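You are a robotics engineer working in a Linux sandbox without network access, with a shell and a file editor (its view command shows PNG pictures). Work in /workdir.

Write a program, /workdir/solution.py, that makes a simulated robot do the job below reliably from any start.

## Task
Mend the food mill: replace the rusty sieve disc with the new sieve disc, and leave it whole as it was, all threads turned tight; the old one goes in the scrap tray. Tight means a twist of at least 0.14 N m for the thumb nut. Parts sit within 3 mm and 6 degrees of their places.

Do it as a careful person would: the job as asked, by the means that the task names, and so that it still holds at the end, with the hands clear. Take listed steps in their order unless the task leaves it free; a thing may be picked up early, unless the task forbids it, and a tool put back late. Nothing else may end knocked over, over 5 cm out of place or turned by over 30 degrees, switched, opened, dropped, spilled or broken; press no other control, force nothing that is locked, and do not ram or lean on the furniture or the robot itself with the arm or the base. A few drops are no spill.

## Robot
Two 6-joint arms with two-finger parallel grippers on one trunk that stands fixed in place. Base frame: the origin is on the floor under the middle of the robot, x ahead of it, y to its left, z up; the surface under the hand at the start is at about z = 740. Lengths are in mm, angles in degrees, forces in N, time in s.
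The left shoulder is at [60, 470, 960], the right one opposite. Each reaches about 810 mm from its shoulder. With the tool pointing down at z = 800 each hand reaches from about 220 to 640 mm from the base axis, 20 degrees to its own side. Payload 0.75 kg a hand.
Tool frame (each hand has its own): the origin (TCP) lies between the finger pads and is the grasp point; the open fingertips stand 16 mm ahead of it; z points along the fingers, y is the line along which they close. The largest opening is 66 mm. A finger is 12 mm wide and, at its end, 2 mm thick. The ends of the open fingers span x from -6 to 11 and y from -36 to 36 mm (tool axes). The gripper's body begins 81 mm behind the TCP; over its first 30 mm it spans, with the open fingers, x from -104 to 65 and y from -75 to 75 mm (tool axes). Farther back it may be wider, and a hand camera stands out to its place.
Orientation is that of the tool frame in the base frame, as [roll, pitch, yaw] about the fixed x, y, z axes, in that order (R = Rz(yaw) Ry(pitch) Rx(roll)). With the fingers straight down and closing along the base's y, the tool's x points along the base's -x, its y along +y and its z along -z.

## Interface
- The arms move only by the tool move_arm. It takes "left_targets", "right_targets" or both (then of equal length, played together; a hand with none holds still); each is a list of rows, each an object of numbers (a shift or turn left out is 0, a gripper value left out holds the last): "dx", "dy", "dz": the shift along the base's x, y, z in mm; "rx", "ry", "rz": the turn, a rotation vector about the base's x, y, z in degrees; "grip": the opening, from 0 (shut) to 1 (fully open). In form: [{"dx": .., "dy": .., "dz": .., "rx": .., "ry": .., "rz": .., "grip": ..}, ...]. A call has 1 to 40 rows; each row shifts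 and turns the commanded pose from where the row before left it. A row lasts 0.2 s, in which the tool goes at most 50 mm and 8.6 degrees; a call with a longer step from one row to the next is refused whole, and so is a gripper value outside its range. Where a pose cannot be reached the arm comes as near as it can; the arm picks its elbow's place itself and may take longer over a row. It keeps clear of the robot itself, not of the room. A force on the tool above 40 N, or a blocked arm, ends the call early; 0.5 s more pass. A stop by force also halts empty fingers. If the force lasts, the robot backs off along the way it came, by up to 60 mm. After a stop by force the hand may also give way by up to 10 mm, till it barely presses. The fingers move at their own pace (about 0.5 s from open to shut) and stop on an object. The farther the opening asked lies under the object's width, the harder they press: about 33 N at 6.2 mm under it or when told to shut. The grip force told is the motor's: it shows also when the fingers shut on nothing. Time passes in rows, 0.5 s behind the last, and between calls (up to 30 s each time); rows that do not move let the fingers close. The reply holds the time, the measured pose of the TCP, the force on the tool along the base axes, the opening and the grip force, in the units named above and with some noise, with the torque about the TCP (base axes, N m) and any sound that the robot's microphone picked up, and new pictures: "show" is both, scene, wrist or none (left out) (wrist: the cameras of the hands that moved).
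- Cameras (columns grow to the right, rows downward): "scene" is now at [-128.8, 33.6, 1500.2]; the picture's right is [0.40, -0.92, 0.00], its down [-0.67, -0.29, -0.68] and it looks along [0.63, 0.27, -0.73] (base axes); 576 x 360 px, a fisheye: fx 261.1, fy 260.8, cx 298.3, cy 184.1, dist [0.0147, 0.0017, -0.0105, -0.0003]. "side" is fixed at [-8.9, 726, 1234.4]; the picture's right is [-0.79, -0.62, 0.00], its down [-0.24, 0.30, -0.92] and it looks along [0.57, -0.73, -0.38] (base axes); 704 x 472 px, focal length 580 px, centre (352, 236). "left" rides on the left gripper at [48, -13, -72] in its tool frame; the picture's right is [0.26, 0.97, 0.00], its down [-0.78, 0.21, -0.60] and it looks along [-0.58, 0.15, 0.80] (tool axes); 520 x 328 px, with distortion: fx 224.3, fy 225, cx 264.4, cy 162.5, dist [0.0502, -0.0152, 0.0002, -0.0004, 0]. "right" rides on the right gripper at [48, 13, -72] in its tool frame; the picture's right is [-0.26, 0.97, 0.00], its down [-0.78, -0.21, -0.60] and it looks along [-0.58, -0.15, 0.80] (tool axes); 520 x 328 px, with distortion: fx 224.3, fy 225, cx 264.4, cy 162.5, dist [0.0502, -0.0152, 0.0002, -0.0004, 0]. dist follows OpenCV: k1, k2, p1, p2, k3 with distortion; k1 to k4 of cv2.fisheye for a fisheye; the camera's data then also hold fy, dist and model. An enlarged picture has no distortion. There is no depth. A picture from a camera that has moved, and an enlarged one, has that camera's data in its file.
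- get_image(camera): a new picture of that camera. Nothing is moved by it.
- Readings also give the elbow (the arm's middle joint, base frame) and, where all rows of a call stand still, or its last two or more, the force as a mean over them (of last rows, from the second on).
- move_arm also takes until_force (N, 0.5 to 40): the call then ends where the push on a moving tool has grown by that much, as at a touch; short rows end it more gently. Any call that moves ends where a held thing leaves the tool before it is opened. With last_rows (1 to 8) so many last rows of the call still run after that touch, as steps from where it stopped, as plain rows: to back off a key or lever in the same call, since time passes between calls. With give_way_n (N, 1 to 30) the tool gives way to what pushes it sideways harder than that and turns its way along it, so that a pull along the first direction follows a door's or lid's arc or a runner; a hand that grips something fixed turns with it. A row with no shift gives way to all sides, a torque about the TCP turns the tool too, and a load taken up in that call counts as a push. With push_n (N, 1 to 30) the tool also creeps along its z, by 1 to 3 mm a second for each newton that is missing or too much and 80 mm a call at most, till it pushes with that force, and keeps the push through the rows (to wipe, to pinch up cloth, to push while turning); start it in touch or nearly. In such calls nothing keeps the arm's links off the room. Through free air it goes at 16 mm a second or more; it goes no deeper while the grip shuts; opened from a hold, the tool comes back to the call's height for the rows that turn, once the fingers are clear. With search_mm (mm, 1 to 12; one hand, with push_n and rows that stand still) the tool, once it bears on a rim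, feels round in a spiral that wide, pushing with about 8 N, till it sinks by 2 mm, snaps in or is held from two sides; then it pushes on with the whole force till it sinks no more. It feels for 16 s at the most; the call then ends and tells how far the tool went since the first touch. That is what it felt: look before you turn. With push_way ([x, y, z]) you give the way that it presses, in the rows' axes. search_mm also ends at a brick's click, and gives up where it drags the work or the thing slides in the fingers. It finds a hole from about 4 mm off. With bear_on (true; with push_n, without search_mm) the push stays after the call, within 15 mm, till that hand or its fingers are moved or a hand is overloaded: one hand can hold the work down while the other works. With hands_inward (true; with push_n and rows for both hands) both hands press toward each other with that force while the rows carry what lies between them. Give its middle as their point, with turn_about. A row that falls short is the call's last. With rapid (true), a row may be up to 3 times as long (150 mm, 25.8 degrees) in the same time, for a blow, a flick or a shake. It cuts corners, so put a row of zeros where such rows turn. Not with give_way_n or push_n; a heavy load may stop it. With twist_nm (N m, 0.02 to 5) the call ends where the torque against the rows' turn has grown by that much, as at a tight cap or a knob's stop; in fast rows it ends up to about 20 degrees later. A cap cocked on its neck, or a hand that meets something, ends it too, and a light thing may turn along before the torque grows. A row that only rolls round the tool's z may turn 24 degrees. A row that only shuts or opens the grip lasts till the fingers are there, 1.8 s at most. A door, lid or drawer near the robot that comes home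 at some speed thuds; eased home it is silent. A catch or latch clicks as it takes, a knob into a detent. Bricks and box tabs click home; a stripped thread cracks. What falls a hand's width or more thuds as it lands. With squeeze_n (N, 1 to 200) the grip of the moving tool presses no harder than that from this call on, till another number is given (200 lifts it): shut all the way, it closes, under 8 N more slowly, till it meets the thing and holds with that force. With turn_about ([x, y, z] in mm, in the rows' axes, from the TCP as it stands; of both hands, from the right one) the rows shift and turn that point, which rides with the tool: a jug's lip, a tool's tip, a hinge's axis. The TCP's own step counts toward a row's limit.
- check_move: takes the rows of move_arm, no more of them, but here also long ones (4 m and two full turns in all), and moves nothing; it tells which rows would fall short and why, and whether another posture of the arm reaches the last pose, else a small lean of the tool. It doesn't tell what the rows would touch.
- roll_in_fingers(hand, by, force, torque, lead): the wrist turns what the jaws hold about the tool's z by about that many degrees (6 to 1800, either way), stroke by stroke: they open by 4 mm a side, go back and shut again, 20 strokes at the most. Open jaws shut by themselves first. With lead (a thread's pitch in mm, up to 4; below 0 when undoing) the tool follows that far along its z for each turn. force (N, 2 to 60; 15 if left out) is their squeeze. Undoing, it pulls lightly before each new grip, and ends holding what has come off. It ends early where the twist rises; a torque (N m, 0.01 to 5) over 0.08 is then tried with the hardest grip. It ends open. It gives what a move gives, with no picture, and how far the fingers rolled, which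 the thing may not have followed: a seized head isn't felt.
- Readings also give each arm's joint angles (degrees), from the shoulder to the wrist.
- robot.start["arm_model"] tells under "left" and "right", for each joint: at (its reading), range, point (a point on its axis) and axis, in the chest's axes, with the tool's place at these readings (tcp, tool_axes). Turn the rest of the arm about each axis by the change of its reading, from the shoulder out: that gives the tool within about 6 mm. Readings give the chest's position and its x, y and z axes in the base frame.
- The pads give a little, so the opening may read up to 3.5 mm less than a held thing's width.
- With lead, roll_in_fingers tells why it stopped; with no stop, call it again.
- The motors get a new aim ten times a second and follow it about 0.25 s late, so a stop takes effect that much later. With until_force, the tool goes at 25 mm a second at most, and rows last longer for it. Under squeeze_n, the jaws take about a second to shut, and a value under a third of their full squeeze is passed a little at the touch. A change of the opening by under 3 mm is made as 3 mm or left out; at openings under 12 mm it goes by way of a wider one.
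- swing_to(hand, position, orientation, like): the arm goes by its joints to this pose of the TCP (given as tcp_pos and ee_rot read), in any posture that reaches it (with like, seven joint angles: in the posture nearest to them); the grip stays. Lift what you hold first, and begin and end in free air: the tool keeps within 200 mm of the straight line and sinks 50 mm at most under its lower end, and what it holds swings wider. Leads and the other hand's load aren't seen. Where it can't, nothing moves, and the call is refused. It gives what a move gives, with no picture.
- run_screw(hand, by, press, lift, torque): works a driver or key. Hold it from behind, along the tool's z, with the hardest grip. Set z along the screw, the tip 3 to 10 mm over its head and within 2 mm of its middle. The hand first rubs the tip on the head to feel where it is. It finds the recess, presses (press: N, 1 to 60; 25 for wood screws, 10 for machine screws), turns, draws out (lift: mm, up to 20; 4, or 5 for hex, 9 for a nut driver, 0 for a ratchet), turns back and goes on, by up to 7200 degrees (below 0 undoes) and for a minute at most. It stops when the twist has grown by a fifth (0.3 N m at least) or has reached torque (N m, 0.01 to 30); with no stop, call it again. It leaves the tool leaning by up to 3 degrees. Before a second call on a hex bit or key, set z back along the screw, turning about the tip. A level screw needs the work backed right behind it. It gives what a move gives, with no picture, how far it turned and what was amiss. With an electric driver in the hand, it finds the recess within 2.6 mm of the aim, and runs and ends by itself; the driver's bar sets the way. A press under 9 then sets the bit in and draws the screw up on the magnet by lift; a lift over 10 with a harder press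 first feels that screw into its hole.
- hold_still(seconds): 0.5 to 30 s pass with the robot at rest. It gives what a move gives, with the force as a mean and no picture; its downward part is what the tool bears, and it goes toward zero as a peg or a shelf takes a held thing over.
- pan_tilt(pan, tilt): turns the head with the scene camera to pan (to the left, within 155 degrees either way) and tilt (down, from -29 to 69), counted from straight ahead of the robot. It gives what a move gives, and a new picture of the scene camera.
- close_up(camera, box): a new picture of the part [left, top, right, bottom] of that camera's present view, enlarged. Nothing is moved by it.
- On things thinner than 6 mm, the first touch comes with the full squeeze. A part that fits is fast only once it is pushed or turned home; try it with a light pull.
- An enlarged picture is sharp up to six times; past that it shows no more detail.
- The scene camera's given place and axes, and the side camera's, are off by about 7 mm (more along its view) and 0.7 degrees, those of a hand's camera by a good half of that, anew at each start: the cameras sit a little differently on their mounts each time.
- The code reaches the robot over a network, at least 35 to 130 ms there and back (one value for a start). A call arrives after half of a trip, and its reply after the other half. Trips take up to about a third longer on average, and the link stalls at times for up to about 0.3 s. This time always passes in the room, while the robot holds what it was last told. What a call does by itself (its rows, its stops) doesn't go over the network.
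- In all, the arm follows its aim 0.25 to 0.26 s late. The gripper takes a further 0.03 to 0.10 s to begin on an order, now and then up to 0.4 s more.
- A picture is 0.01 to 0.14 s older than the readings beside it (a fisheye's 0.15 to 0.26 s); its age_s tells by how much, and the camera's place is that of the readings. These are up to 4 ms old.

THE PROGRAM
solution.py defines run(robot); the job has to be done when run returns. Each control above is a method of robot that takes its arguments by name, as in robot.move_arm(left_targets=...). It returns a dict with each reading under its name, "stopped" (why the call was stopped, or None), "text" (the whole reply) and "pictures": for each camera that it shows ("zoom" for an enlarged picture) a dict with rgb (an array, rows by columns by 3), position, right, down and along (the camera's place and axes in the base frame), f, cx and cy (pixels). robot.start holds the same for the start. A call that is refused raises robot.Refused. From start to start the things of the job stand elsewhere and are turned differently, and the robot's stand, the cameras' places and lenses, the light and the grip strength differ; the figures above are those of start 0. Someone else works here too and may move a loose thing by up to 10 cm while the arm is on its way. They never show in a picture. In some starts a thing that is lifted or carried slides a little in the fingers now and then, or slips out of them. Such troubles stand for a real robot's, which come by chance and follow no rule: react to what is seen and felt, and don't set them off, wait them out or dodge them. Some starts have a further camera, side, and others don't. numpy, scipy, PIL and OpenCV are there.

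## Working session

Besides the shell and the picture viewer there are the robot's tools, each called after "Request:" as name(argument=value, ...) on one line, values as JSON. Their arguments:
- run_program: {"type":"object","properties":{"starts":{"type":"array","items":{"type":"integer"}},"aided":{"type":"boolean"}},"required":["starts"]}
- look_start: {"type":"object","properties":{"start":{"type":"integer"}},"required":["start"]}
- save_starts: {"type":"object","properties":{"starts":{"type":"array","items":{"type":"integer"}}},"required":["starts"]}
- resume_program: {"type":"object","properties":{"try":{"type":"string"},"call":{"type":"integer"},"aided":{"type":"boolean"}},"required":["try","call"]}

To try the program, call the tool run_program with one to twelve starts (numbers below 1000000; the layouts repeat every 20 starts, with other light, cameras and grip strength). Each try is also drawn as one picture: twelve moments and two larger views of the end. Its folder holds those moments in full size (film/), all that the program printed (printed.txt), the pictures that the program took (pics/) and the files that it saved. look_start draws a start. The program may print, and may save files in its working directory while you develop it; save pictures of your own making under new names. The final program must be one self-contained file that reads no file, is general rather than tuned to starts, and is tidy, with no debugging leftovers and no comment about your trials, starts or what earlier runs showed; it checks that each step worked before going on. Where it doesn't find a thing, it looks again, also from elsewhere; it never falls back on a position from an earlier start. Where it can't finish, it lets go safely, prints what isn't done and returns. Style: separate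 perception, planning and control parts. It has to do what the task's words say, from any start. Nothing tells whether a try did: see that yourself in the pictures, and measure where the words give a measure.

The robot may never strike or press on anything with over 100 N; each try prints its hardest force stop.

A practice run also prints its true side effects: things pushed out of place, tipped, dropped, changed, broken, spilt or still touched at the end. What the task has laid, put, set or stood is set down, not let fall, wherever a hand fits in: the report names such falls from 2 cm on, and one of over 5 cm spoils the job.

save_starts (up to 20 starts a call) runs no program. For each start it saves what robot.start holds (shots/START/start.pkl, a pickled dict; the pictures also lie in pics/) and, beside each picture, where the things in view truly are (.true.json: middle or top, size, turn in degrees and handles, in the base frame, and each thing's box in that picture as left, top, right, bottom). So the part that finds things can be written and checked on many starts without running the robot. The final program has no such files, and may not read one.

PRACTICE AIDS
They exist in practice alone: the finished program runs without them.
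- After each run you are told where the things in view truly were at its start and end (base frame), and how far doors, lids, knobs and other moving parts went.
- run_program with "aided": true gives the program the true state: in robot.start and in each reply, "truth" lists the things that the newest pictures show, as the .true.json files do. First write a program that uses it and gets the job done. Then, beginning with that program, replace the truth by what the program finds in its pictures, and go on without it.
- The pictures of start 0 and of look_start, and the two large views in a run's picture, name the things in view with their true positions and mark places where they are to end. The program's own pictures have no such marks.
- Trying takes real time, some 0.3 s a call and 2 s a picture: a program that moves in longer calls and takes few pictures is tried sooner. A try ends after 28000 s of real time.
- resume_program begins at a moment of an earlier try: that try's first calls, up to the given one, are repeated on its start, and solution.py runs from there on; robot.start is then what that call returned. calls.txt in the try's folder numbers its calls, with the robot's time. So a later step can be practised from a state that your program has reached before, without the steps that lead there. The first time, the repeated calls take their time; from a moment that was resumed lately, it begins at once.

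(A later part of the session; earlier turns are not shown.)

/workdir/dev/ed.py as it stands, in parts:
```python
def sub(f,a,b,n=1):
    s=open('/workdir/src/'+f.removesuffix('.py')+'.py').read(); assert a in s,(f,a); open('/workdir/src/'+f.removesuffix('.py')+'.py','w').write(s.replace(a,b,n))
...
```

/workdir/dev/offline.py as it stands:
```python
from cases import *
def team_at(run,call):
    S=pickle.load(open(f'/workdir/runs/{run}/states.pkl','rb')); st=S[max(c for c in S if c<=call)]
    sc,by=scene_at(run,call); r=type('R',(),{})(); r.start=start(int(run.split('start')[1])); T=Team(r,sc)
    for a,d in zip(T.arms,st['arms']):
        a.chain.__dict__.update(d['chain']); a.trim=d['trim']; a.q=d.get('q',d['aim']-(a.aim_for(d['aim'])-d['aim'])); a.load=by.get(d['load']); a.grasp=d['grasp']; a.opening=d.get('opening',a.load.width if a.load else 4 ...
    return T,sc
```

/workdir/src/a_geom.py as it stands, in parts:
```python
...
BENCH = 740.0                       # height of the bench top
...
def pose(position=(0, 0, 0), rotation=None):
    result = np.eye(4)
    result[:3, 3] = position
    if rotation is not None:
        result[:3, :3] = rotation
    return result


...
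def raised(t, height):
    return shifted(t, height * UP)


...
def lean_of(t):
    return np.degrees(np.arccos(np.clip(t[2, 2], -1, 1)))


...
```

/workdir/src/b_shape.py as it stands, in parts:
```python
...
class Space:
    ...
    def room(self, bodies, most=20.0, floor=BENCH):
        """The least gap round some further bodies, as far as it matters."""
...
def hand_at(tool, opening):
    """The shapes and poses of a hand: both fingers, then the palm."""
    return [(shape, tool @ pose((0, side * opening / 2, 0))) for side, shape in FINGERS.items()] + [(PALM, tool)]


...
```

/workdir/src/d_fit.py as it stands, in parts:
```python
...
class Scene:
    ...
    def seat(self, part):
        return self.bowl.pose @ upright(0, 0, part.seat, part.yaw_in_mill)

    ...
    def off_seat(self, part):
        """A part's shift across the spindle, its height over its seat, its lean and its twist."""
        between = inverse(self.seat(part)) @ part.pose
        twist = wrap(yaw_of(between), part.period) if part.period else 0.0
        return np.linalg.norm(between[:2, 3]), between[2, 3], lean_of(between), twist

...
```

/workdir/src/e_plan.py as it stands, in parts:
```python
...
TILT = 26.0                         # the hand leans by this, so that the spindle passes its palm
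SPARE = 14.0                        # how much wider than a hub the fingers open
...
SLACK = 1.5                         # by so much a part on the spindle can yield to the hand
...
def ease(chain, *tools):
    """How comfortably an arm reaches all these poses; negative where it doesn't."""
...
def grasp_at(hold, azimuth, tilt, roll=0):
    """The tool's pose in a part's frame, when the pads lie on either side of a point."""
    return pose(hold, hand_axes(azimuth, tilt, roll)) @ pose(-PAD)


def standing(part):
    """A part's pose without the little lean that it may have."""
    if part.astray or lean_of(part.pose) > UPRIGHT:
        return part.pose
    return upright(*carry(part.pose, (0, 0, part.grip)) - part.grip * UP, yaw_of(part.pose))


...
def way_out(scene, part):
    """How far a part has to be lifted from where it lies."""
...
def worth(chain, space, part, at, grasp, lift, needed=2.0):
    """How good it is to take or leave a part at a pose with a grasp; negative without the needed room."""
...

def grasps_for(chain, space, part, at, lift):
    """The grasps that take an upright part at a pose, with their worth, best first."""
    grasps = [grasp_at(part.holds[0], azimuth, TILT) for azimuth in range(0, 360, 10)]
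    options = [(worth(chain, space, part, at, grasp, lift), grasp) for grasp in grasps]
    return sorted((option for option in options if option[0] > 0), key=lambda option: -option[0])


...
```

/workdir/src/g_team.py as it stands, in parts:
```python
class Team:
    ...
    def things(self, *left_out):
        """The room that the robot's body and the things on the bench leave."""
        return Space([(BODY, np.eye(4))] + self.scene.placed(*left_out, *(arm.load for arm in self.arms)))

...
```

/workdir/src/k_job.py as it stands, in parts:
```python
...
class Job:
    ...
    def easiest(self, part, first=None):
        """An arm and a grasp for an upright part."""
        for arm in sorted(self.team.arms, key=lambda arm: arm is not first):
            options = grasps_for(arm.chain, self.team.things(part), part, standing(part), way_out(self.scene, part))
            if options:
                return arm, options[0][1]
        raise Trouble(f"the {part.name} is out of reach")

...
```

```bash
cd /workdir; cat src/d_fit.py
```

```text
# =============================================================================
# Perception: fitting shapes to the edges in pictures
# =============================================================================

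def freedom(shift, yaw=0.0, height=0.0, lean=0.0):
    """The steps (rows of shift and turn) by which a thing may lie off a guess."""
    steps = np.diag([shift, shift, height, lean, lean, yaw]).astype(float)
    return steps[steps.any(1)]


def play(part, at, shifts, turns, pivot):
    """Steps made of some shifts, and of turns about a point; a round part shows no turn about its axis."""
    turns = np.vstack([turns, 0.8 * np.linalg.norm(turns[0]) * at[:3, 2]]) if part.period else np.array(turns)
    return np.vstack([np.c_[shifts, np.zeros((3, 3))], np.c_[np.radians(np.cross(turns, at[:3, 3] - pivot)), turns]])


def slips(part, tool):
    """The steps by which a part may have slid between the pads."""
    x, y, z = tool[:3, :3].T
    return play(part, part.pose, [6 * x, y, 6 * z], [12 * y, 2 * np.cross(y, part.pose[:3, 2])], carry(tool, PAD))


def wobble(part, at, shift, angle):
    """The steps by which a fallen part may lie off a guess."""
    return play(part, at, shift * np.eye(3), angle * at[:3, :2].T, carry(at, part.middle))


def edge_tensor(view):
    """For each pixel, the products of the colour gradients: xx, xy and yy."""
    if view.tensor is None:
        levels = cv2.GaussianBlur(np.log(view.rgb.astype(np.float32) + 20), (0, 0), 0.9)
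        levels -= 0.4 * levels.mean(2, keepdims=True)
        x, y = (cv2.Sobel(levels, cv2.CV_32F, *order) / 8 for order in ((1, 0), (0, 1)))
        view.tensor = np.dstack([(x * x).sum(2), (x * y).sum(2), (y * y).sum(2)])
    return view.tensor


def in_sight(view, points, others):
    """Which of these points a view shows, past some shapes at their poses and past the hands."""
    seen = view.inside(view.project(points), 2)
    covers = [(other, place, -0.1) for other, place in others] + [(*body, 0.5) for body in view.hands]
    for other, place, margin in covers:
        back = inverse(place)
        seen[seen] = ~other.hides(carry(back, view.eye), carry(back, points[seen]), margin)
    return seen


def seen_edges(shape, at, view, others):
    """The shape's edge points that a view shows, as Shape.edges gives them, in base axes."""
    points, across, along, lengths = shape.edges(carry(inverse(at), view.eye))
    points, across, along = carry(at, points), across @ at[:3, :3].T, along @ at[:3, :3].T
    seen = in_sight(view, points, others) & (lengths > 0.1)
    return points[seen], across[seen], along[seen], lengths[seen]


def edge_peaks(view, points, across, along, reach, count):
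    """The strongest edges of a picture that run like the model's: their offsets in mm, and strengths."""
    pixels = view.project(points)
    stride, tangent = (10 * (view.project(points + 0.1 * way) - pixels) for way in (across, along))
    tangent = unit(tangent)
    step = 0.7 / np.median(np.linalg.norm(stride, axis=1))
    offsets = np.arange(-int(reach / step) - 3, int(reach / step) + 4) * step
    lines = pixels[:, None] + offsets[:, None] * stride[:, None]
    xx, xy, yy = sum(sample(edge_tensor(view), lines + k * tangent[:, None])
                     for k in (-1.5, 0, 1.5)).transpose(2, 0, 1) / 3
    tx, ty = tangent[:, :1], tangent[:, 1:]
    askew = np.maximum(xx * tx * tx + 2 * xy * tx * ty + yy * ty * ty, 0)
    level = np.sqrt(np.maximum(xx + yy - askew, 0))
    before, here, after = level[:, :-2], level[:, 1:-1], level[:, 2:]
    clear = np.maximum(level - 1.3 * np.sqrt(askew), 0)[:, 1:-1] * ((here > before) & (here >= after))
    best = np.argsort(-clear, 1)[:, :count]
    places = offsets[1:-1] + step * 0.5 * (after - before) / np.maximum(2 * here - before - after, 1e-9)
    places, clear = (np.take_along_axis(values, best, 1) for values in (places, clear))
    places, clear = (np.pad(values, ((0, 0), (0, count - best.shape[1]))) for values in (places, clear))
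    return np.where(clear > 0, places, 0), clear / (clear + 0.025)


class Match:
    """A shape's edges at one pose, with the pictures' edges near each."""

    def __init__(self, shape, at, views, steps, others, reach=None):
        slopes, blur, weights, offsets, strengths = ([] for _ in range(5))
        for view in views:
            points, across, along, lengths = seen_edges(shape, at, view, others)
            if len(points) < 5:
                continue
            slopes.append(np.c_[across, np.radians(np.cross(points - at[:3, 3], across))] @ steps.T)
            far = reach or np.percentile(np.linalg.norm(slopes[-1], axis=1), 90) + 1
            blur.append(np.hypot(0.35, 0.6 / view.scale(points)))
            weights.append(lengths / blur[-1] ** 2)
            found = edge_peaks(view, points, across, along, far, 4 if reach else 12)
            offsets.append(found[0])
            strengths.append(found[1])
        self.empty = not slopes
        if slopes:
            self.slopes, self.blur, self.weights, self.offsets, self.strengths = (
                np.concatenate(values) for values in (slopes, blur, weights, offsets, strengths))
            self.weights *= 24 / (self.weights @ self.blur ** 2)

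    def nearness(self, moves, blur):
        """How well each peak lies on its model edge after these moves, and the gaps."""
        gaps = self.offsets - moves[..., None]
        return self.strengths * np.exp(-0.5 * (gaps / blur[:, None]) ** 2), gaps

    def support(self, amounts):
        """The share of the edges that the pictures confirm."""
        return self.nearness(amounts @ self.slopes.T, self.blur)[0].max(-1) @ self.weights / self.weights.sum()

    def improve(self, amounts, blur, taken=0.0):
        """One step toward the peaks, for rows of amounts of the free steps beyond those taken."""
        nearness, gaps = self.nearness(amounts @ self.slopes.T, np.hypot(self.blur, blur))
        nearness *= self.strengths
        gaps = (nearness ** 2 * gaps).sum(-1) / ((nearness ** 2).sum(-1) + 1e-12)
        weighed = (nearness.max(-1) * self.weights)[..., None] * self.slopes
        normal = weighed.transpose(0, 2, 1) @ self.slopes + 2 * np.eye(self.slopes.shape[1])
        pull = (weighed * gaps[..., None]).sum(1) - 2 * (amounts + taken)
        return amounts + np.linalg.solve(normal, pull[..., None])[..., 0]

    def guesses(self, count):
        """The most promising amounts of the free steps, from a search over all their range."""
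        sizes = np.sqrt(self.weights @ self.slopes ** 2 / self.weights.sum())
        blur = 0.4
        while np.prod(2 * np.round(sizes / blur / 1.5) + 1) > 12000:
            blur *= 1.15
        ranges = [np.linspace(-1, 1, 2 * n + 1) * min(n, 1) for n in np.round(sizes / blur / 1.5).astype(int)]
        grid = np.stack(np.meshgrid(*ranges), -1).reshape(-1, len(sizes))
        half = int(np.abs(self.offsets).max() / blur * 2) + 4
        table = self.nearness(np.arange(-half, half + 1)[:, None] * blur / 2, np.hypot(self.blur, blur))[0].max(-1)
        table = (table - table.mean(0)).astype(np.float32)
        columns = np.arange(len(self.weights))
        scores = np.concatenate([
            table[np.clip(np.rint(part @ self.slopes.T * (2 / blur)).astype(int) + half, 0, 2 * half), columns]
            @ self.weights for part in np.array_split(grid, len(grid) // 500 + 1)])
        found = grid[np.argsort(-scores)[:40]]
        for share in (1, 1, 0.5, 0.5, 0, 0, 0):
            found = self.improve(found, share * blur)
        chosen = []
        for amounts in found[np.argsort(-self.support(found))]:
            if all(np.linalg.norm((amounts - other) * sizes) > 1.0 for other in chosen):
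                chosen.append(amounts)
        return chosen[:count]


def fit(shape, guess, views, steps, others=(), tries=2):
    """The pose near a guess at which a shape fits the pictures best, and its support."""
    match = Match(shape, guess, views, steps, others)
    best = guess, 0.0
    for taken in [] if match.empty else match.guesses(tries):
        at, support = displaced(guess, taken @ steps), 0.0
        for blur in (0.5, 0.0):
            near = Match(shape, at, views, steps, others, reach=2.5)
            if near.empty:
                break
            amounts = np.zeros((1, len(steps)))
            for _ in range(6):
                amounts = near.improve(amounts, blur, taken)
            taken = taken + amounts[0]
            at, support = displaced(at, amounts[0] @ steps), near.support(amounts)[0]
        if support > best[1]:
            best = at, support
    return best


def scan(thing, view, rests, spots, spacing, count):
    """The poses, of all rests at all spots, at which a thing's outline best frames its colour."""
    blur = 0.4 * spacing * view.scale(spots.mean(0))
    tinted, filled = (cv2.GaussianBlur(colour_mask(view, colour).astype(np.float32), (0, 0), blur)
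                      for colour in (thing.colour, "any"))
    mask = (tinted + filled) / 2
    tiles = np.unique(spots[:, :2] // 160, axis=0, return_inverse=True)[1].ravel()
    found = []
    for tile in (spots[tiles == index] for index in range(tiles.max() + 1)):
        middle = tile.mean(0)
        for rest in rests:
            core = carry(rest, (0, 0, 0.45 * thing.height)) + tile[None]
            likely = tile[sample(tinted, view.project(core))[0] > 0.15]
            if not len(likely):
                continue
            at = shifted(rest, middle)
            eye = carry(inverse(at), view.eye)
            points, across, _, lengths = thing.shape.edges(eye)
            outer = ~thing.shape.hides(eye, eye + 2 * (points + 0.7 * spacing * across - eye))
            sums = np.cumsum(lengths * outer)
            picks = np.searchsorted(sums, (np.arange(48) + 0.5) / 48 * sums[-1])
            inside, outside = (
                sample(mask, view.project(carry(at, points[picks] + way * spacing * across[picks])
                                          + (likely - middle)[:, None])).mean(1) for way in (-0.7, 0.7))
            found.append(((inside - outside).max(), shifted(rest, likely[(inside - outside).argmax()])))
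    found.sort(key=lambda entry: -entry[0])
    chosen = []
    for score, at in found:
        if score > max(0.15, 0.5 * found[0][0]) and len(chosen) < count and not any(
                alike(thing, at, other, 3 * spacing, 20) for other in chosen):
            chosen.append(at)
    return chosen


class Cloud:
    """The space in and over the bowl, and how much each cell of it shows a colour from all sides."""

    SPACING, LOW, HIGH, EMPTY = 3.0, np.array([-120, -120, 30]), np.array([120, 120, 171]), -0.6

    def __init__(self, colour, views, bowl, others):
        self.bowl, self.cells = bowl, lattice(self.LOW, self.HIGH, self.SPACING)
        self.size = ((self.HIGH - self.LOW) / self.SPACING).astype(int) + 1
        points, heights = carry(bowl, self.cells), self.cells[:, 2]
        tints = np.array([sample(tint(view, colour), view.project(points).reshape(self.size[0], -1, 2)).ravel()
                          for view in views])
        free = np.linalg.norm(self.cells[:, :2], axis=1) < np.where(heights > RIM, 115, inner_radius(heights))
        likely = free & ((tints > 0).sum(0) >= 2)
        seen = np.array([in_sight(view, points[likely], others) for view in views])
        votes = np.minimum(tints, 1.5 * tints)[:, likely] * seen
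        self.evidence = np.full(len(points), self.EMPTY)
        self.evidence[likely] = np.maximum(votes.sum(0) / (seen.sum(0) + 1), self.EMPTY)

    def poses(self, part, count):
        """Poses at which a part fills the coloured space, best first; found by a random search."""
        chance, random = np.maximum(self.evidence, 0) ** 2, np.random.default_rng(0)
        if np.count_nonzero(chance) < 20:
            return []
        core, shell = (random.choice(points, 100) - part.middle for points in (part.core, part.shape.layer(-5, -2.5)))

        def score(turns, places):
            points = np.vstack([core, shell]) @ turns.transpose(0, 2, 1) + places[:, None]
            cells = np.clip(np.rint((points - self.LOW) / self.SPACING).astype(int), 0, self.size - 1)
            values = self.evidence.reshape(self.size)[tuple(cells.transpose(2, 0, 1))]
            return values[:, :100].mean(1) - 0.4 * values[:, 100:].mean(1)

        turns = Rotation.from_quat(random.normal(size=(20000, 4))).as_matrix()
        places = (random.choice(self.cells, len(turns), p=chance / chance.sum())
                  - np.einsum("nij,nj->ni", turns, random.choice(core, len(turns))))
        keep = np.argsort(-score(turns, places))[:600]
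        turns, places, scores = turns[keep], places[keep], score(turns[keep], places[keep])
        for size in np.geomspace(1, 0.2, 50):
            new_turns = Rotation.from_rotvec(random.normal(0, 0.25 * size, places.shape)).as_matrix() @ turns
            new_places = places + random.normal(0, 4 * size, places.shape)
            new_scores = score(new_turns, new_places)
            better = new_scores > scores
            turns[better], places[better], scores[better] = new_turns[better], new_places[better], new_scores[better]
        chosen = []
        for i in np.argsort(-scores):
            at = self.bowl @ pose(places[i], turns[i]) @ pose(-part.middle)
            if len(chosen) < count and not any(alike(part, at, other, 8, 20) for other in chosen):
                chosen.append(at)
        return chosen


def every_way_up(part, guesses):
    """Poses of a round part at the first few places of some guesses, with its axis in all directions."""
    spots = []
    for spot in (carry(at, part.middle) for at in guesses):
        if all(np.linalg.norm(spot - other) > 12 for other in spots):
            spots.append(spot)
    return [pose(spot, turn((0, 0, azimuth)) @ turn((0, lean, 0))) @ pose(-part.middle)
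            for spot in spots[:3] for lean in range(0, 181, 30)
            for azimuth in np.linspace(0, 360, int(1 + 11 * np.sin(np.radians(lean))), endpoint=False)]


def fit_fallen(part, guesses, views, others):
    """The best fit of a fallen part from some rough guesses, and its support; it lies on something, not in it."""
    space, found = Space(others), [(at, 0.0) for at in guesses]
    for shift, angle in ((8, 16), (4, 10), (2, 5)):
        found = [max(fit(part.shape, at, views, wobble(part, at, shift, angle), others, 1 + (shift < 8)),
                     (at, support), key=lambda entry: entry[1]) for at, support in found]
        borne = [entry for entry in found if -4 - shift < space.room([(part.shape, entry[0])], 8) < shift / 2 + 1.5]
        found = sorted(borne, key=lambda entry: -entry[1])[:5]
    return found[0] if found else (None, 0.0)


def alike(thing, first, second, shift, angle):
    """Whether two poses of a thing differ by less than this, its symmetry aside."""
    between = inverse(first) @ second
    twist = abs(wrap(yaw_of(between), thing.period)) if thing.period else 0.0
    return np.linalg.norm(between[:3, 3]) < shift and max(lean_of(between), twist) < angle


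def nearest_alike(thing, at, former):
    """Of the poses that look like this one, that which is turned least from a former one."""
    twist = yaw_of(inverse(at) @ former)
    return at @ upright(0, 0, 0, twist - wrap(twist, thing.period) if thing.period else twist)


def grid(low, high, spacing, height=BENCH):
    xs, ys = (np.arange(a, b + 1e-6, spacing) for a, b in zip(low[:2], high[:2]))
    return np.stack(np.meshgrid(xs, ys, [height]), -1).reshape(-1, 3)


def rests_of(thing):
    """The ways in which a thing can lie on the bench, as poses at the origin; upright first."""
    if not thing.seat:
        return [np.eye(4)]
    corners = thing.shape.corners
    hulls = [ConvexHull(solid.corners) for solid in thing.shape.solids]
    centre = np.average([hull.points.mean(0) for hull in hulls], axis=0, weights=[hull.volume for hull in hulls])
    hull, rests = ConvexHull(corners), [np.eye(4)]
    for plane in hull.equations:
        face = corners[np.abs(corners @ plane[:3] + plane[3]) < 0.8]
        rotation = Rotation.align_vectors([-UP], [plane[:3]])[0].as_matrix()
        rim = cv2.convexHull((face @ rotation.T)[:, :2].astype(np.float32))
        stable = cv2.pointPolygonTest(rim, tuple((rotation @ centre)[:2]), True) > -1
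        if stable and not any(same_rest(thing, rotation[2], rest[2, :3]) for rest in rests):
            rests.append(pose(-plane[3] * UP, rotation))
    return rests


def same_rest(thing, first, second):
    """Whether two ways up, in a thing's frame, are about the same but for its symmetry."""
    twist = azimuth_of(first) - azimuth_of(second)
    return first @ turn((0, 0, twist - (wrap(twist, thing.period) if thing.period else 0))) @ second > np.cos(0.3)


class Scene:
    """What is known of the things on the bench."""

    def __init__(self):
        self.bowl = Thing("food mill", bowl_shape(), "any", 360)
        self.bowl.core = Shape(HANDLE).layer(0.5, np.inf)
        self.tray = Thing("scrap tray", tray_shape(), "steel", 90)
        self.leaflet = Thing("leaflet", leaflet_shape(), "steel", 360)
        self.old = Thing("rusty disc", disc_shape(), "rust", 0, seat=33, grip=15, width=20.2)
        self.new = Thing("new disc", disc_shape(), "steel", 0, seat=33, grip=15, width=20.2)
        self.paddle = Thing("paddle", paddle_shape(), "steel", 120, seat=37, grip=66, width=18.2,
                            holds=[(0, 0, 78), (0, 0, 52)], bore=22.7)
        self.bridge = Thing("bridge", bridge_shape(), "any", 180, seat=92, grip=12.5, width=31.9,
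                            holds=[(0, 0, 16.5), (0, 0, 8)], passes=(125, 103))
        self.crank = Thing("crank", crank_shape(), "red", 360, seat=125, grip=12.5, width=23.6,
                           holds=[(0, 0, 8), KNOB])
        self.nut = Thing("thumb nut", nut_shape(), "black", 0, seat=146, grip=11.5, width=29.9,
                         holds=[(0, 0, 8)], rest=6, passes=(TIP,))
        self.parts = [self.old, self.new, self.paddle, self.bridge, self.crank, self.nut]
        self.things = [self.bowl, self.tray, self.leaflet, *self.parts]

    def placed(self, *left_out):
        return [thing.placed for thing in self.things if thing.pose is not None and thing not in left_out]

    def seat(self, part):
        return self.bowl.pose @ upright(0, 0, part.seat, part.yaw_in_mill)

    def carried_by(self, thing):
        return [part for part in self.parts if (part.in_mill or part.astray) and thing is self.bowl]

    def covered(self, thing, points, eye):
        """Which of these points the mill or the leaflet hides from an eye that looks for a thing."""
        hidden = np.zeros(len(points), bool)
        for other in (self.bowl, self.leaflet):
            if other is not thing and other.pose is not None:
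                back = inverse(other.pose)
                hidden |= other.shape.hides(carry(back, eye), carry(back, points), 3)
        return hidden

    def evident(self, thing, at, views):
        """From 0 to 1, how well the views show a part, or the mill's red handle, in its colour at a pose."""
        if thing.core is None:
            return 1.0
        points, colour = carry(at, thing.core[::len(thing.core) // 300 + 1]), thing.colour if thing.seat else "red"
        shares = [(sample(colour_mask(view, colour).astype(np.uint8), view.project(points)[None], False)[0]
                   * in_sight(view, points, self.placed(thing))).mean() for view in views]
        return min(max(shares) / 0.4, 1.0)

    def put(self, thing, at):
        """Takes a thing to be at a pose; the mill takes its parts along."""
        if thing.pose is not None:
            at = nearest_alike(thing, at, thing.pose)
        for part in self.carried_by(thing):
            part.pose = at @ inverse(thing.pose) @ part.pose
        thing.pose = at

    def refit(self, thing, views, steps, least=0.33):
        """Fits a thing anew, round its known pose; False if the pictures don't confirm it."""
        at, support = fit(thing.shape, thing.pose, views, steps, self.placed(thing))
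        if support >= least:
            self.put(thing, at)
        return support >= least

    def anchor(self, view):
        """Shifts a view so that it sees the mill just where that is known to be."""
        steps = np.c_[3 * view.pose[:3, :2].T, np.zeros((2, 3))]
        at, support = fit(*self.bowl.placed, [view], steps, self.placed(self.bowl), tries=1)
        if support > 0.4:
            view.pose = shifted(view.pose, (self.bowl.pose - at)[:3, 3])

    def follow_mill(self, views, shift):
        """Fits the mill anew, and makes the views agree on it; a view in which it is covered tells nothing."""
        views = [view for view in views if len(seen_edges(*self.bowl.placed, view, self.placed(self.bowl))[0]) > 10]
        if views and not any(self.refit(self.bowl, [view], freedom(shift, shift / 2 + 1)) for view in views):
            raise Lost(self.bowl)
        if len(views) > 1:
            for view in views:
                self.anchor(view)
            self.refit(self.bowl, views, freedom(1, 1))

    def sightings(self, thing, views, rests, low=(215, -700), high=(820, 510)):
        """The poses that a thing may have, by each of these views alone: best first, with their support."""
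        spacing = float(np.clip(thing.radius / 6, 3, 10))
        spots, found = grid(low, high, spacing), []
        for view, rest in itertools.product(views, rests):
            seen = spots[view.inside(view.project(spots), 10)]
            seen = seen[~self.covered(thing, seen + 0.4 * thing.height * UP, view.eye)]
            turns = [upright(0, 0, 0, yaw) @ rest
                     for yaw in np.arange(0, 360 if lean_of(rest) % 179 > 1 else max(thing.period, 1), 8)]
            for guess in scan(thing, view, turns, seen, spacing, 5 if rest is rests[0] else 3) if len(seen) else []:
                at, support = fit(thing.shape, guess, [view], freedom(1.3 * spacing, 6), self.placed(thing))
                found.append((at, support * self.evident(thing, at, [view])))
        others = Space(self.placed(thing, *self.carried_by(thing)))
        return sorted((entry for entry in found if others.room([(thing.shape, entry[0])], 5, 0) > -12),
                      key=lambda entry: -entry[1])

    def identify(self, thing, views):
        """The pose near its known one at which a thing fits some close views best, and its support."""
        origin, others = thing.pose[:3, 3], self.placed(thing)
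        reach = 35 + (thing.radius if thing.seat else 0)
        guesses = [at for at, _ in self.sightings(thing, views, rests_of(thing), origin - reach, origin + reach)[:8]]
        found = [fit(thing.shape, guess, views, freedom(3, 3, 3 * bool(thing.seat)), others) for guess in guesses]
        if thing.seat:
            flip = pose(thing.middle, turn((180, 0, 0))) @ pose(-thing.middle)
            at, support = fit_fallen(thing, guesses + [at @ flip for at in guesses if not thing.period], views, others)
            found += [(at, support - 0.04)] if support else []
        else:
            found.append(fit(*thing.placed, views, freedom(8, 5), others))
        return max(((at, support * self.evident(thing, at, views)) for at, support in found),
                   key=lambda entry: entry[1], default=(None, 0.0))

    def fit_on_spindle(self, part, views, heights=(0,)):
        """The pose on the spindle at which a part fits some views best, and its support."""
        guesses = [self.seat(part) @ upright(0, 0, height, yaw) for height in heights
                   for yaw in wrap(np.arange(0, max(part.period, 1), 15), part.period or 360)]
        return max((fit(part.shape, guess, views, freedom(1, 9, 2, 3), self.placed(part), 1)
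                    for guess in guesses), key=lambda entry: entry[1])

    def search_bowl(self, part, views):
        """Sees if a part is on the spindle, or else loose in or on the bowl; False if the views show neither."""
        needed = 0.22 if part.in_mill else 0.32
        threaded, support = self.fit_on_spindle(part, views, (0, 4, 8, 12))
        support *= self.evident(part, threaded, views)
        guesses = Cloud(part.colour, views, self.bowl.pose, self.placed(part)).poses(part, 30)
        guesses = every_way_up(part, guesses) if part.radius < 20 else guesses[:15]
        part.pose, loose_support = fit_fallen(part, guesses, views, self.placed(part))
        if loose_support < max(0.36, support + 0.04):
            part.pose = threaded if support > needed else None
        if part.pose is None:
            part.in_mill = False
            return False
        shift, _, lean, _ = self.off_seat(part)
        part.in_mill = shift < 5 and lean < 20
        part.astray = not part.in_mill
        return True

    def off_seat(self, part):
        """A part's shift across the spindle, its height over its seat, its lean and its twist."""
        between = inverse(self.seat(part)) @ part.pose
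        twist = wrap(yaw_of(between), part.period) if part.period else 0.0
        return np.linalg.norm(between[:2, 3]), between[2, 3], lean_of(between), twist

    def seated(self, part):
        """Whether a part lies as it should when it has been put on the spindle."""
        if not part.in_mill:
            return False
        shift, height, lean, twist = self.off_seat(part)
        return shift < 4 and height < part.rest + 2.5 and lean < 7 and (abs(twist) < 4 or part is self.crank)
```

```bash
cd /workdir/dev; cat > t_reach.py <<'EOF'
from offline import *
import sys
for run,call in (('049_start86',374),('049_start88',999),('049_start81',999)):
    T,sc=team_at(run,call)
    print(run,[(t.name,np.round(t.pose[:3,3]).tolist(),round(lean_of(t.pose)),getattr(t,'in_mill',None),getattr(t,'astray',None)) for t in sc.things if t.pose is not None])
    part=sc.old
    print(sc.off_seat(part), way_out(sc,part))
    for arm in T.arms:
        sp=T.things(part)
        for nm,at in (('standing',standing(part)),('seat',sc.seat(part))):
            res=[]
            for az in range(0,360,20):
                g=grasp_at(part.holds[0],az,TILT); tool=at@g
                c=ease(arm.chain,tool,raised(tool,way_out(sc,part)))
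                rooms=[round(sp.room(hand_at(raised(tool,h),part.width+SPARE),10,BENCH-3),1) for h in (0,10,22,45,130)]
                if c>0: res.append((az,round(c),min(rooms)))
            print(arm.side if hasattr(arm,'side') else '',nm,res)
EOF
python t_reach.py
```

```text
049_start86 [('food mill', [371.0, -148.0, 740.0], 0, False, False), ('scrap tray', [424.0, 192.0, 740.0], 0, False, False), ('leaflet', [673.0, -50.0, 740.0], 0, False, False), ('rusty disc', [370.0, -148.0, 772.0], 1, np.True_, False), ('new disc', [316.0, -453.0, 738.0], 0, False, False), ('paddle', [461.0, -560.0, 740.0], 0, False, False), ('bridge', [826.0, -499.0, 756.0], 90, False, False), ('crank', [481.0, -440.0, 740.0], 0, False, False), ('thumb nut', [440.0, -319.0, 740.0], 0, False, False)]
(np.float64(0.36897572973739695), np.float64(-1.1908859055450876), np.float64(0.5630684648492715), 0.0) 155.9908859055451
right standing [(0, 17, np.float64(-5.0)), (20, 17, np.float64(-5.0)), (40, 17, np.float64(1.8)), (60, 15, np.float64(1.9)), (80, 7, np.float64(1.9)), (140, 9, np.float64(1.8)), (160, 17, np.float64(-5.1)), (180, 17, np.float64(-5.1)), (200, 17, np.float64(-5.0)), (220, 16, np.float64(1.9)), (240, 14, np.float64(1.9)), (260, 8, np.float64(1.9)), (320, 9, np.float64(1.9)), (340, 14, np.float64(-4.9))]
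right seat [(0, 17, np.float64(-4.0)), (20, 17, np.float64(-3.9)), (40, 17, np.float64(2.4)), (60, 15, np.float64(2.5)), (80, 7, np.float64(2.5)), (140, 9, np.float64(2.4)), (160, 17, np.float64(-3.9)), (180, 17, np.float64(-4.0)), (200, 17, np.float64(-3.9)), (220, 16, np.float64(2.4)), (240, 14, np.float64(2.5)), (260, 8, np.float64(2.5)), (320, 9, np.float64(2.4)), (340, 15, np.float64(-3.9))]
left standing []
left seat []
049_start88 [('food mill', [372.0, -167.0, 740.0], 0, False, False), ('scrap tray', [483.0, 187.0, 740.0], 0, False, False), ('leaflet', [721.0, -234.0, 740.0], 0, False, False), ('rusty disc', [372.0, -167.0, 772.0], 0, np.True_, False), ('new disc', [295.0, -375.0, 739.0], 0, False, False), ('paddle', [353.0, -523.0, 740.0], 0, False, False), ('bridge', [521.0, -299.0, 740.0], 0, False, False), ('crank', [488.0, -454.0, 751.0], 90, False, False), ('thumb nut', [422.0, -359.0, 740.0], 0, False, False)]
(np.float64(0.5370294715922055), np.float64(-1.3284560840031645), np.float64(0.4032319350540892), 0.0) 156.12845608400318
right standing [(0, 16, np.float64(-5.1)), (20, 17, np.float64(-5.1)), (40, 17, np.float64(1.7)), (60, 17, np.float64(1.8)), (80, 14, np.float64(1.8)), (100, 6, np.float64(1.7)), (160, 9, np.float64(-5.3)), (180, 16, np.float64(-5.3)), (200, 17, np.float64(-5.2)), (220, 17, np.float64(1.8)), (240, 17, np.float64(1.8)), (260, 15, np.float64(1.8)), (280, 6, np.float64(1.7)), (340, 10, np.float64(-5.0))]
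right seat [(0, 16, np.float64(-4.0)), (20, 17, np.float64(-3.9)), (40, 17, np.float64(2.4)), (60, 17, np.float64(2.5)), (80, 14, np.float64(2.5)), (100, 6, np.float64(2.5)), (160, 9, np.float64(-3.9)), (180, 17, np.float64(-4.0)), (200, 17, np.float64(-3.9)), (220, 17, np.float64(2.4)), (240, 17, np.float64(2.5)), (260, 15, np.float64(2.5)), (280, 6, np.float64(2.5)), (340, 10, np.float64(-3.9))]
left standing []
left seat []
049_start81 [('food mill', [362.0, -41.0, 740.0], 0, False, False), ('scrap tray', [490.0, 284.0, 740.0], 0, False, False), ('leaflet', [709.0, -147.0, 740.0], 0, False, False), ('rusty disc', [362.0, -42.0, 772.0], 0, np.True_, False), ('new disc', [459.0, -305.0, 738.0], 0, False, False), ('paddle', [336.0, -267.0, 748.0], 19, False, False), ('bridge', [482.0, -480.0, 740.0], 0, False, False), ('crank', [297.0, -280.0, 738.0], 1, False, False), ('thumb nut', [381.0, -196.0, 740.0], 0, False, False)]
(np.float64(0.3090048390753012), np.float64(-1.2041091754800846), np.float64(0.2873885438513979), 0.0) 156.0041091754801
right standing [(60, 5, np.float64(1.9)), (80, 10, np.float64(1.9)), (100, 15, np.float64(1.9)), (120, 18, np.float64(1.8)), (140, 18, np.float64(1.8)), (160, 11, np.float64(-5.2)), (180, 9, np.float64(-5.2)), (200, 12, np.float64(-5.2)), (220, 18, np.float64(1.9)), (240, 17, np.float64(1.8)), (260, 13, np.float64(1.8)), (280, 9, np.float64(2.0))]
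right seat [(60, 5, np.float64(2.5)), (80, 10, np.float64(2.5)), (100, 15, np.float64(2.5)), (120, 18, np.float64(2.5)), (140, 18, np.float64(2.4)), (160, 11, np.float64(-3.9)), (180, 9, np.float64(-4.0)), (200, 12, np.float64(-3.9)), (220, 18, np.float64(2.4)), (240, 17, np.float64(2.5)), (260, 13, np.float64(2.5)), (280, 9, np.float64(2.5))]
left standing [(0, 11, np.float64(-4.9)), (20, 15, np.float64(-4.9)), (40, 17, np.float64(1.8)), (60, 15, np.float64(1.9)), (80, 16, np.float64(1.9)), (100, 15, np.float64(1.9)), (120, 11, np.float64(1.8))]
left seat [(0, 11, np.float64(-4.0)), (20, 16, np.float64(-3.9)), (40, 17, np.float64(2.4)), (60, 15, np.float64(2.5)), (80, 16, np.float64(2.5)), (100, 15, np.float64(2.5)), (120, 11, np.float64(2.5))]
```

```bash
cd /workdir/dev; cat ed.py; cat > e1.py <<'EOF'
from ed import *
sub('e_plan.py','''def grasps_for(chain, space, part, at, lift):''','''def grasps_for(chain, space, part, at, lift, needed=2.0):''')
sub('e_plan.py','''    options = [(worth(chain, space, part, at, grasp, lift), grasp) for grasp in grasps]
    return sorted((option''','''    options = [(worth(chain, space, part, at, grasp, lift, needed), grasp) for grasp in grasps]
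    return sorted((option''')
sub('k_job.py','''        """An arm and a grasp for an upright part."""
        for arm in sorted(self.team.arms, key=lambda arm: arm is not first):
            options = grasps_for(arm.chain, self.team.things(part), part, standing(part), way_out(self.scene, part))
''','''        """An arm and a grasp for an upright part; with little room round the hand only if need be."""
        arms, space = sorted(self.team.arms, key=lambda arm: arm is not first), self.team.things(part)
        for needed, arm in itertools.product((2.0, 1.0, -SLACK), arms):
            options = grasps_for(arm.chain, space, part, standing(part), way_out(self.scene, part), needed)
''')
EOF
python e1.py; cat m_inj.py; for s in 80 82 83; do echo == $s; grep -n "INJ\|FOUND\|!!\|FAILED" ../runs/049_start$s/log.txt | tail -14 | cut -c1-220; done
```

```text
def sub(f,a,b,n=1):
    s=open('/workdir/src/'+f.removesuffix('.py')+'.py').read(); assert a in s,(f,a); open('/workdir/src/'+f.removesuffix('.py')+'.py','w').write(s.replace(a,b,n))
def between(f,a,b,new):
    s=open('/workdir/src/'+f.removesuffix('.py')+'.py').read(); i=s.index(a); j=s.index(b,i) if b else len(s); open('/workdir/src/'+f.removesuffix('.py')+'.py','w').write(s[:i]+new+s[j:])
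def run(robot):
    robot=Robot(robot); job=JOB[0]=restore(robot,*RESUME[:2]) if RESUME else Job(robot)
    rng=np.random.default_rng(int(abs(robot.start['left_tcp_pos'][0])*10)+SEED); left={p.name:1 for p in job.scene.parts if any(k in p.name for k in WHICH)}
    job.MOST_STEPS=150
    _travel=Team.travel; _go=Team.go
    def go(self,arm,path):
        part=arm.load
        if part and path and left.get(part.name) and (rng.random()<0.6 or job.scrapped or part is job.scene.old):
            left[part.name]=0
            k=int(len(path)*rng.random()**1.5)
            if k: arm.follow(path[:k])
            P('INJECT',part.name,brief(part.pose),'bowl',brief(job.scene.bowl.pose),k,len(path))
            arm.load=None; arm.grip(part.width+8); robot.hold_still(seconds=1.5); arm.grip(0)
            raise Dropped(part)
        _go(self,arm,path)
    Team.go=go
    guarded(lambda: stepwise(job,UNTIL))
SEED=0; WHICH=('nut','crank','bridge','paddle','disc')
== 80
340: 347    !! lay_aside Dropped [the rusty disc is not where it was]
341: 347  !! scrap Dropped [the rusty disc is not where it was]
359: 358  FOUND rusty disc <434.9 -66.7 823.8 y-125.0 l104.6> mid [446.47 -71.89 820.45] astray True in_mill False  T: bowl [440, -47, 821] y-49.0 t0; rusty [450, -77, 820] y-162.0 t106
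367: 358  !! rescue Trouble [the rusty disc has fallen so that it can't be taken]
378: 364  FOUND food mill <464.3 -79.7 740.0 y-47.9 l0.0> mid [436.47 -43.49 821.4 ] astray False in_mill False  T: bowl [440, -47, 821] y-49.0 t0
395: 372  FOUND rusty disc <434.8 -66.8 823.8 y115.5 l104.6> mid [446.37 -71.97 820.48] astray True in_mill False  T: bowl [440, -47, 821] y-49.0 t0; rusty [450, -77, 820] y-162.0 t106
403: 372  !! rescue Trouble [the rusty disc has fallen so that it can't be taken]
414: 377  FOUND food mill <464.1 -79.5 740.0 y-47.9 l0.0> mid [436.25 -43.3  821.4 ] astray False in_mill False  T: bowl [440, -47, 821] y-49.0 t0
431: 385  FOUND rusty disc <435.0 -66.6 823.8 y50.4 l104.6> mid [446.61 -71.81 820.5 ] astray True in_mill False  T: bowl [440, -47, 821] y-49.0 t0; rusty [450, -77, 820] y-162.0 t106
439: 385  !! rescue Trouble [the rusty disc has fallen so that it can't be taken]
450: 390  FOUND food mill <464.2 -79.6 740.0 y-47.9 l0.0> mid [436.37 -43.46 821.4 ] astray False in_mill False  T: bowl [440, -47, 821] y-49.0 t0
467: 398  FOUND rusty disc <434.7 -66.5 823.8 y132.2 l104.7> mid [446.35 -71.7  820.5 ] astray True in_mill False  T: bowl [440, -47, 821] y-49.0 t0; rusty [450, -77, 820] y-162.0 t106
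475: 398  !! rescue Trouble [the rusty disc has fallen so that it can't be taken]
476: 398  FAILED the rusty disc has fallen so that it can't be taken
== 82
379: 416  !! rescue Dropped [the paddle is not where it was]
392: 429  FOUND paddle <378.9 -440.2 739.8 y121.6 l0.0> mid [ 372.72 -430.05  783.93] astray False in_mill False  T: bowl [428, -100, 821] y-127.0 t0; paddle [375, -439, 784] y121.0 t0
409: 437  FOUND thumb nut <389.0 -143.1 782.6 y-58.9 l45.0> mid [ 391.03 -148.3   788.18] astray True in_mill False  T: bowl [428, -100, 821] y-127.0 t0; nut [400, -161, 791] y-110.0 t133
417: 437  !! rescue Trouble [the thumb nut has fallen so that it can't be taken]
428: 442  FOUND food mill <388.7 -125.5 740.0 y-126.0 l0.0> mid [418.3  -90.74 821.4 ] astray False in_mill False  T: bowl [428, -100, 821] y-127.0 t0
445: 450  FOUND thumb nut <389.0 -143.0 782.6 y-58.7 l44.9> mid [ 391.   -148.19  788.17] astray True in_mill False  T: bowl [428, -100, 821] y-127.0 t0; nut [400, -161, 791] y-110.0 t133
453: 450  !! rescue Trouble [the thumb nut has fallen so that it can't be taken]
464: 455  FOUND food mill <388.6 -125.3 740.0 y-126.0 l0.0> mid [418.27 -90.61 821.4 ] astray False in_mill False  T: bowl [428, -100, 821] y-127.0 t0
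481: 463  FOUND thumb nut <389.0 -143.0 782.6 y-59.6 l44.9> mid [ 391.07 -148.16  788.2 ] astray True in_mill False  T: bowl [428, -100, 821] y-127.0 t0; nut [400, -161, 791] y-110.0 t133
489: 463  !! rescue Trouble [the thumb nut has fallen so that it can't be taken]
500: 468  FOUND food mill <388.6 -125.3 740.0 y-126.0 l0.0> mid [418.21 -90.58 821.4 ] astray False in_mill False  T: bowl [428, -100, 821] y-127.0 t0
517: 476  FOUND thumb nut <389.1 -143.1 782.7 y-59.1 l45.1> mid [ 391.08 -148.23  788.21] astray True in_mill False  T: bowl [428, -100, 821] y-127.0 t0; nut [400, -161, 791] y-110.0 t133
525: 476  !! rescue Trouble [the thumb nut has fallen so that it can't be taken]
526: 476  FAILED the thumb nut has fallen so that it can't be taken
== 83
296: 311  !! scrap Dropped [the rusty disc is not where it was]
318: 331  FOUND rusty disc <299.3 101.3 765.6 y180.0 l180.0> mid [299.25 101.34 752.47] astray False in_mill False  T: bowl [391, -96, 821] y-116.0 t0; rusty [307, 101, 753] y-145.0 t180
325: 331    !! take Trouble [the rusty disc has fallen so that it can't be set up]
326: 331  !! scrap Trouble [the rusty disc has fallen so that it can't be set up]
337: 336  FOUND food mill <359.9 -135.9 740.0 y-116.0 l0.0> mid [383.13 -96.57 821.4 ] astray False in_mill False  T: bowl [391, -96, 821] y-116.0 t0
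344: 336    !! take Trouble [the rusty disc has fallen so that it can't be set up]
345: 336  !! scrap Trouble [the rusty disc has fallen so that it can't be set up]
356: 341  FOUND food mill <360.2 -135.6 740.0 y-116.1 l0.0> mid [383.48 -96.33 821.4 ] astray False in_mill False  T: bowl [391, -96, 821] y-116.0 t0
363: 341    !! take Trouble [the rusty disc has fallen so that it can't be set up]
364: 341  !! scrap Trouble [the rusty disc has fallen so that it can't be set up]
375: 346  FOUND food mill <360.5 -135.3 740.0 y-115.9 l0.0> mid [383.59 -95.91 821.4 ] astray False in_mill False  T: bowl [391, -96, 821] y-116.0 t0
382: 346    !! take Trouble [the rusty disc has fallen so that it can't be set up]
383: 346  !! scrap Trouble [the rusty disc has fallen so that it can't be set up]
384: 346  FAILED the rusty disc has fallen so that it can't be set up
```

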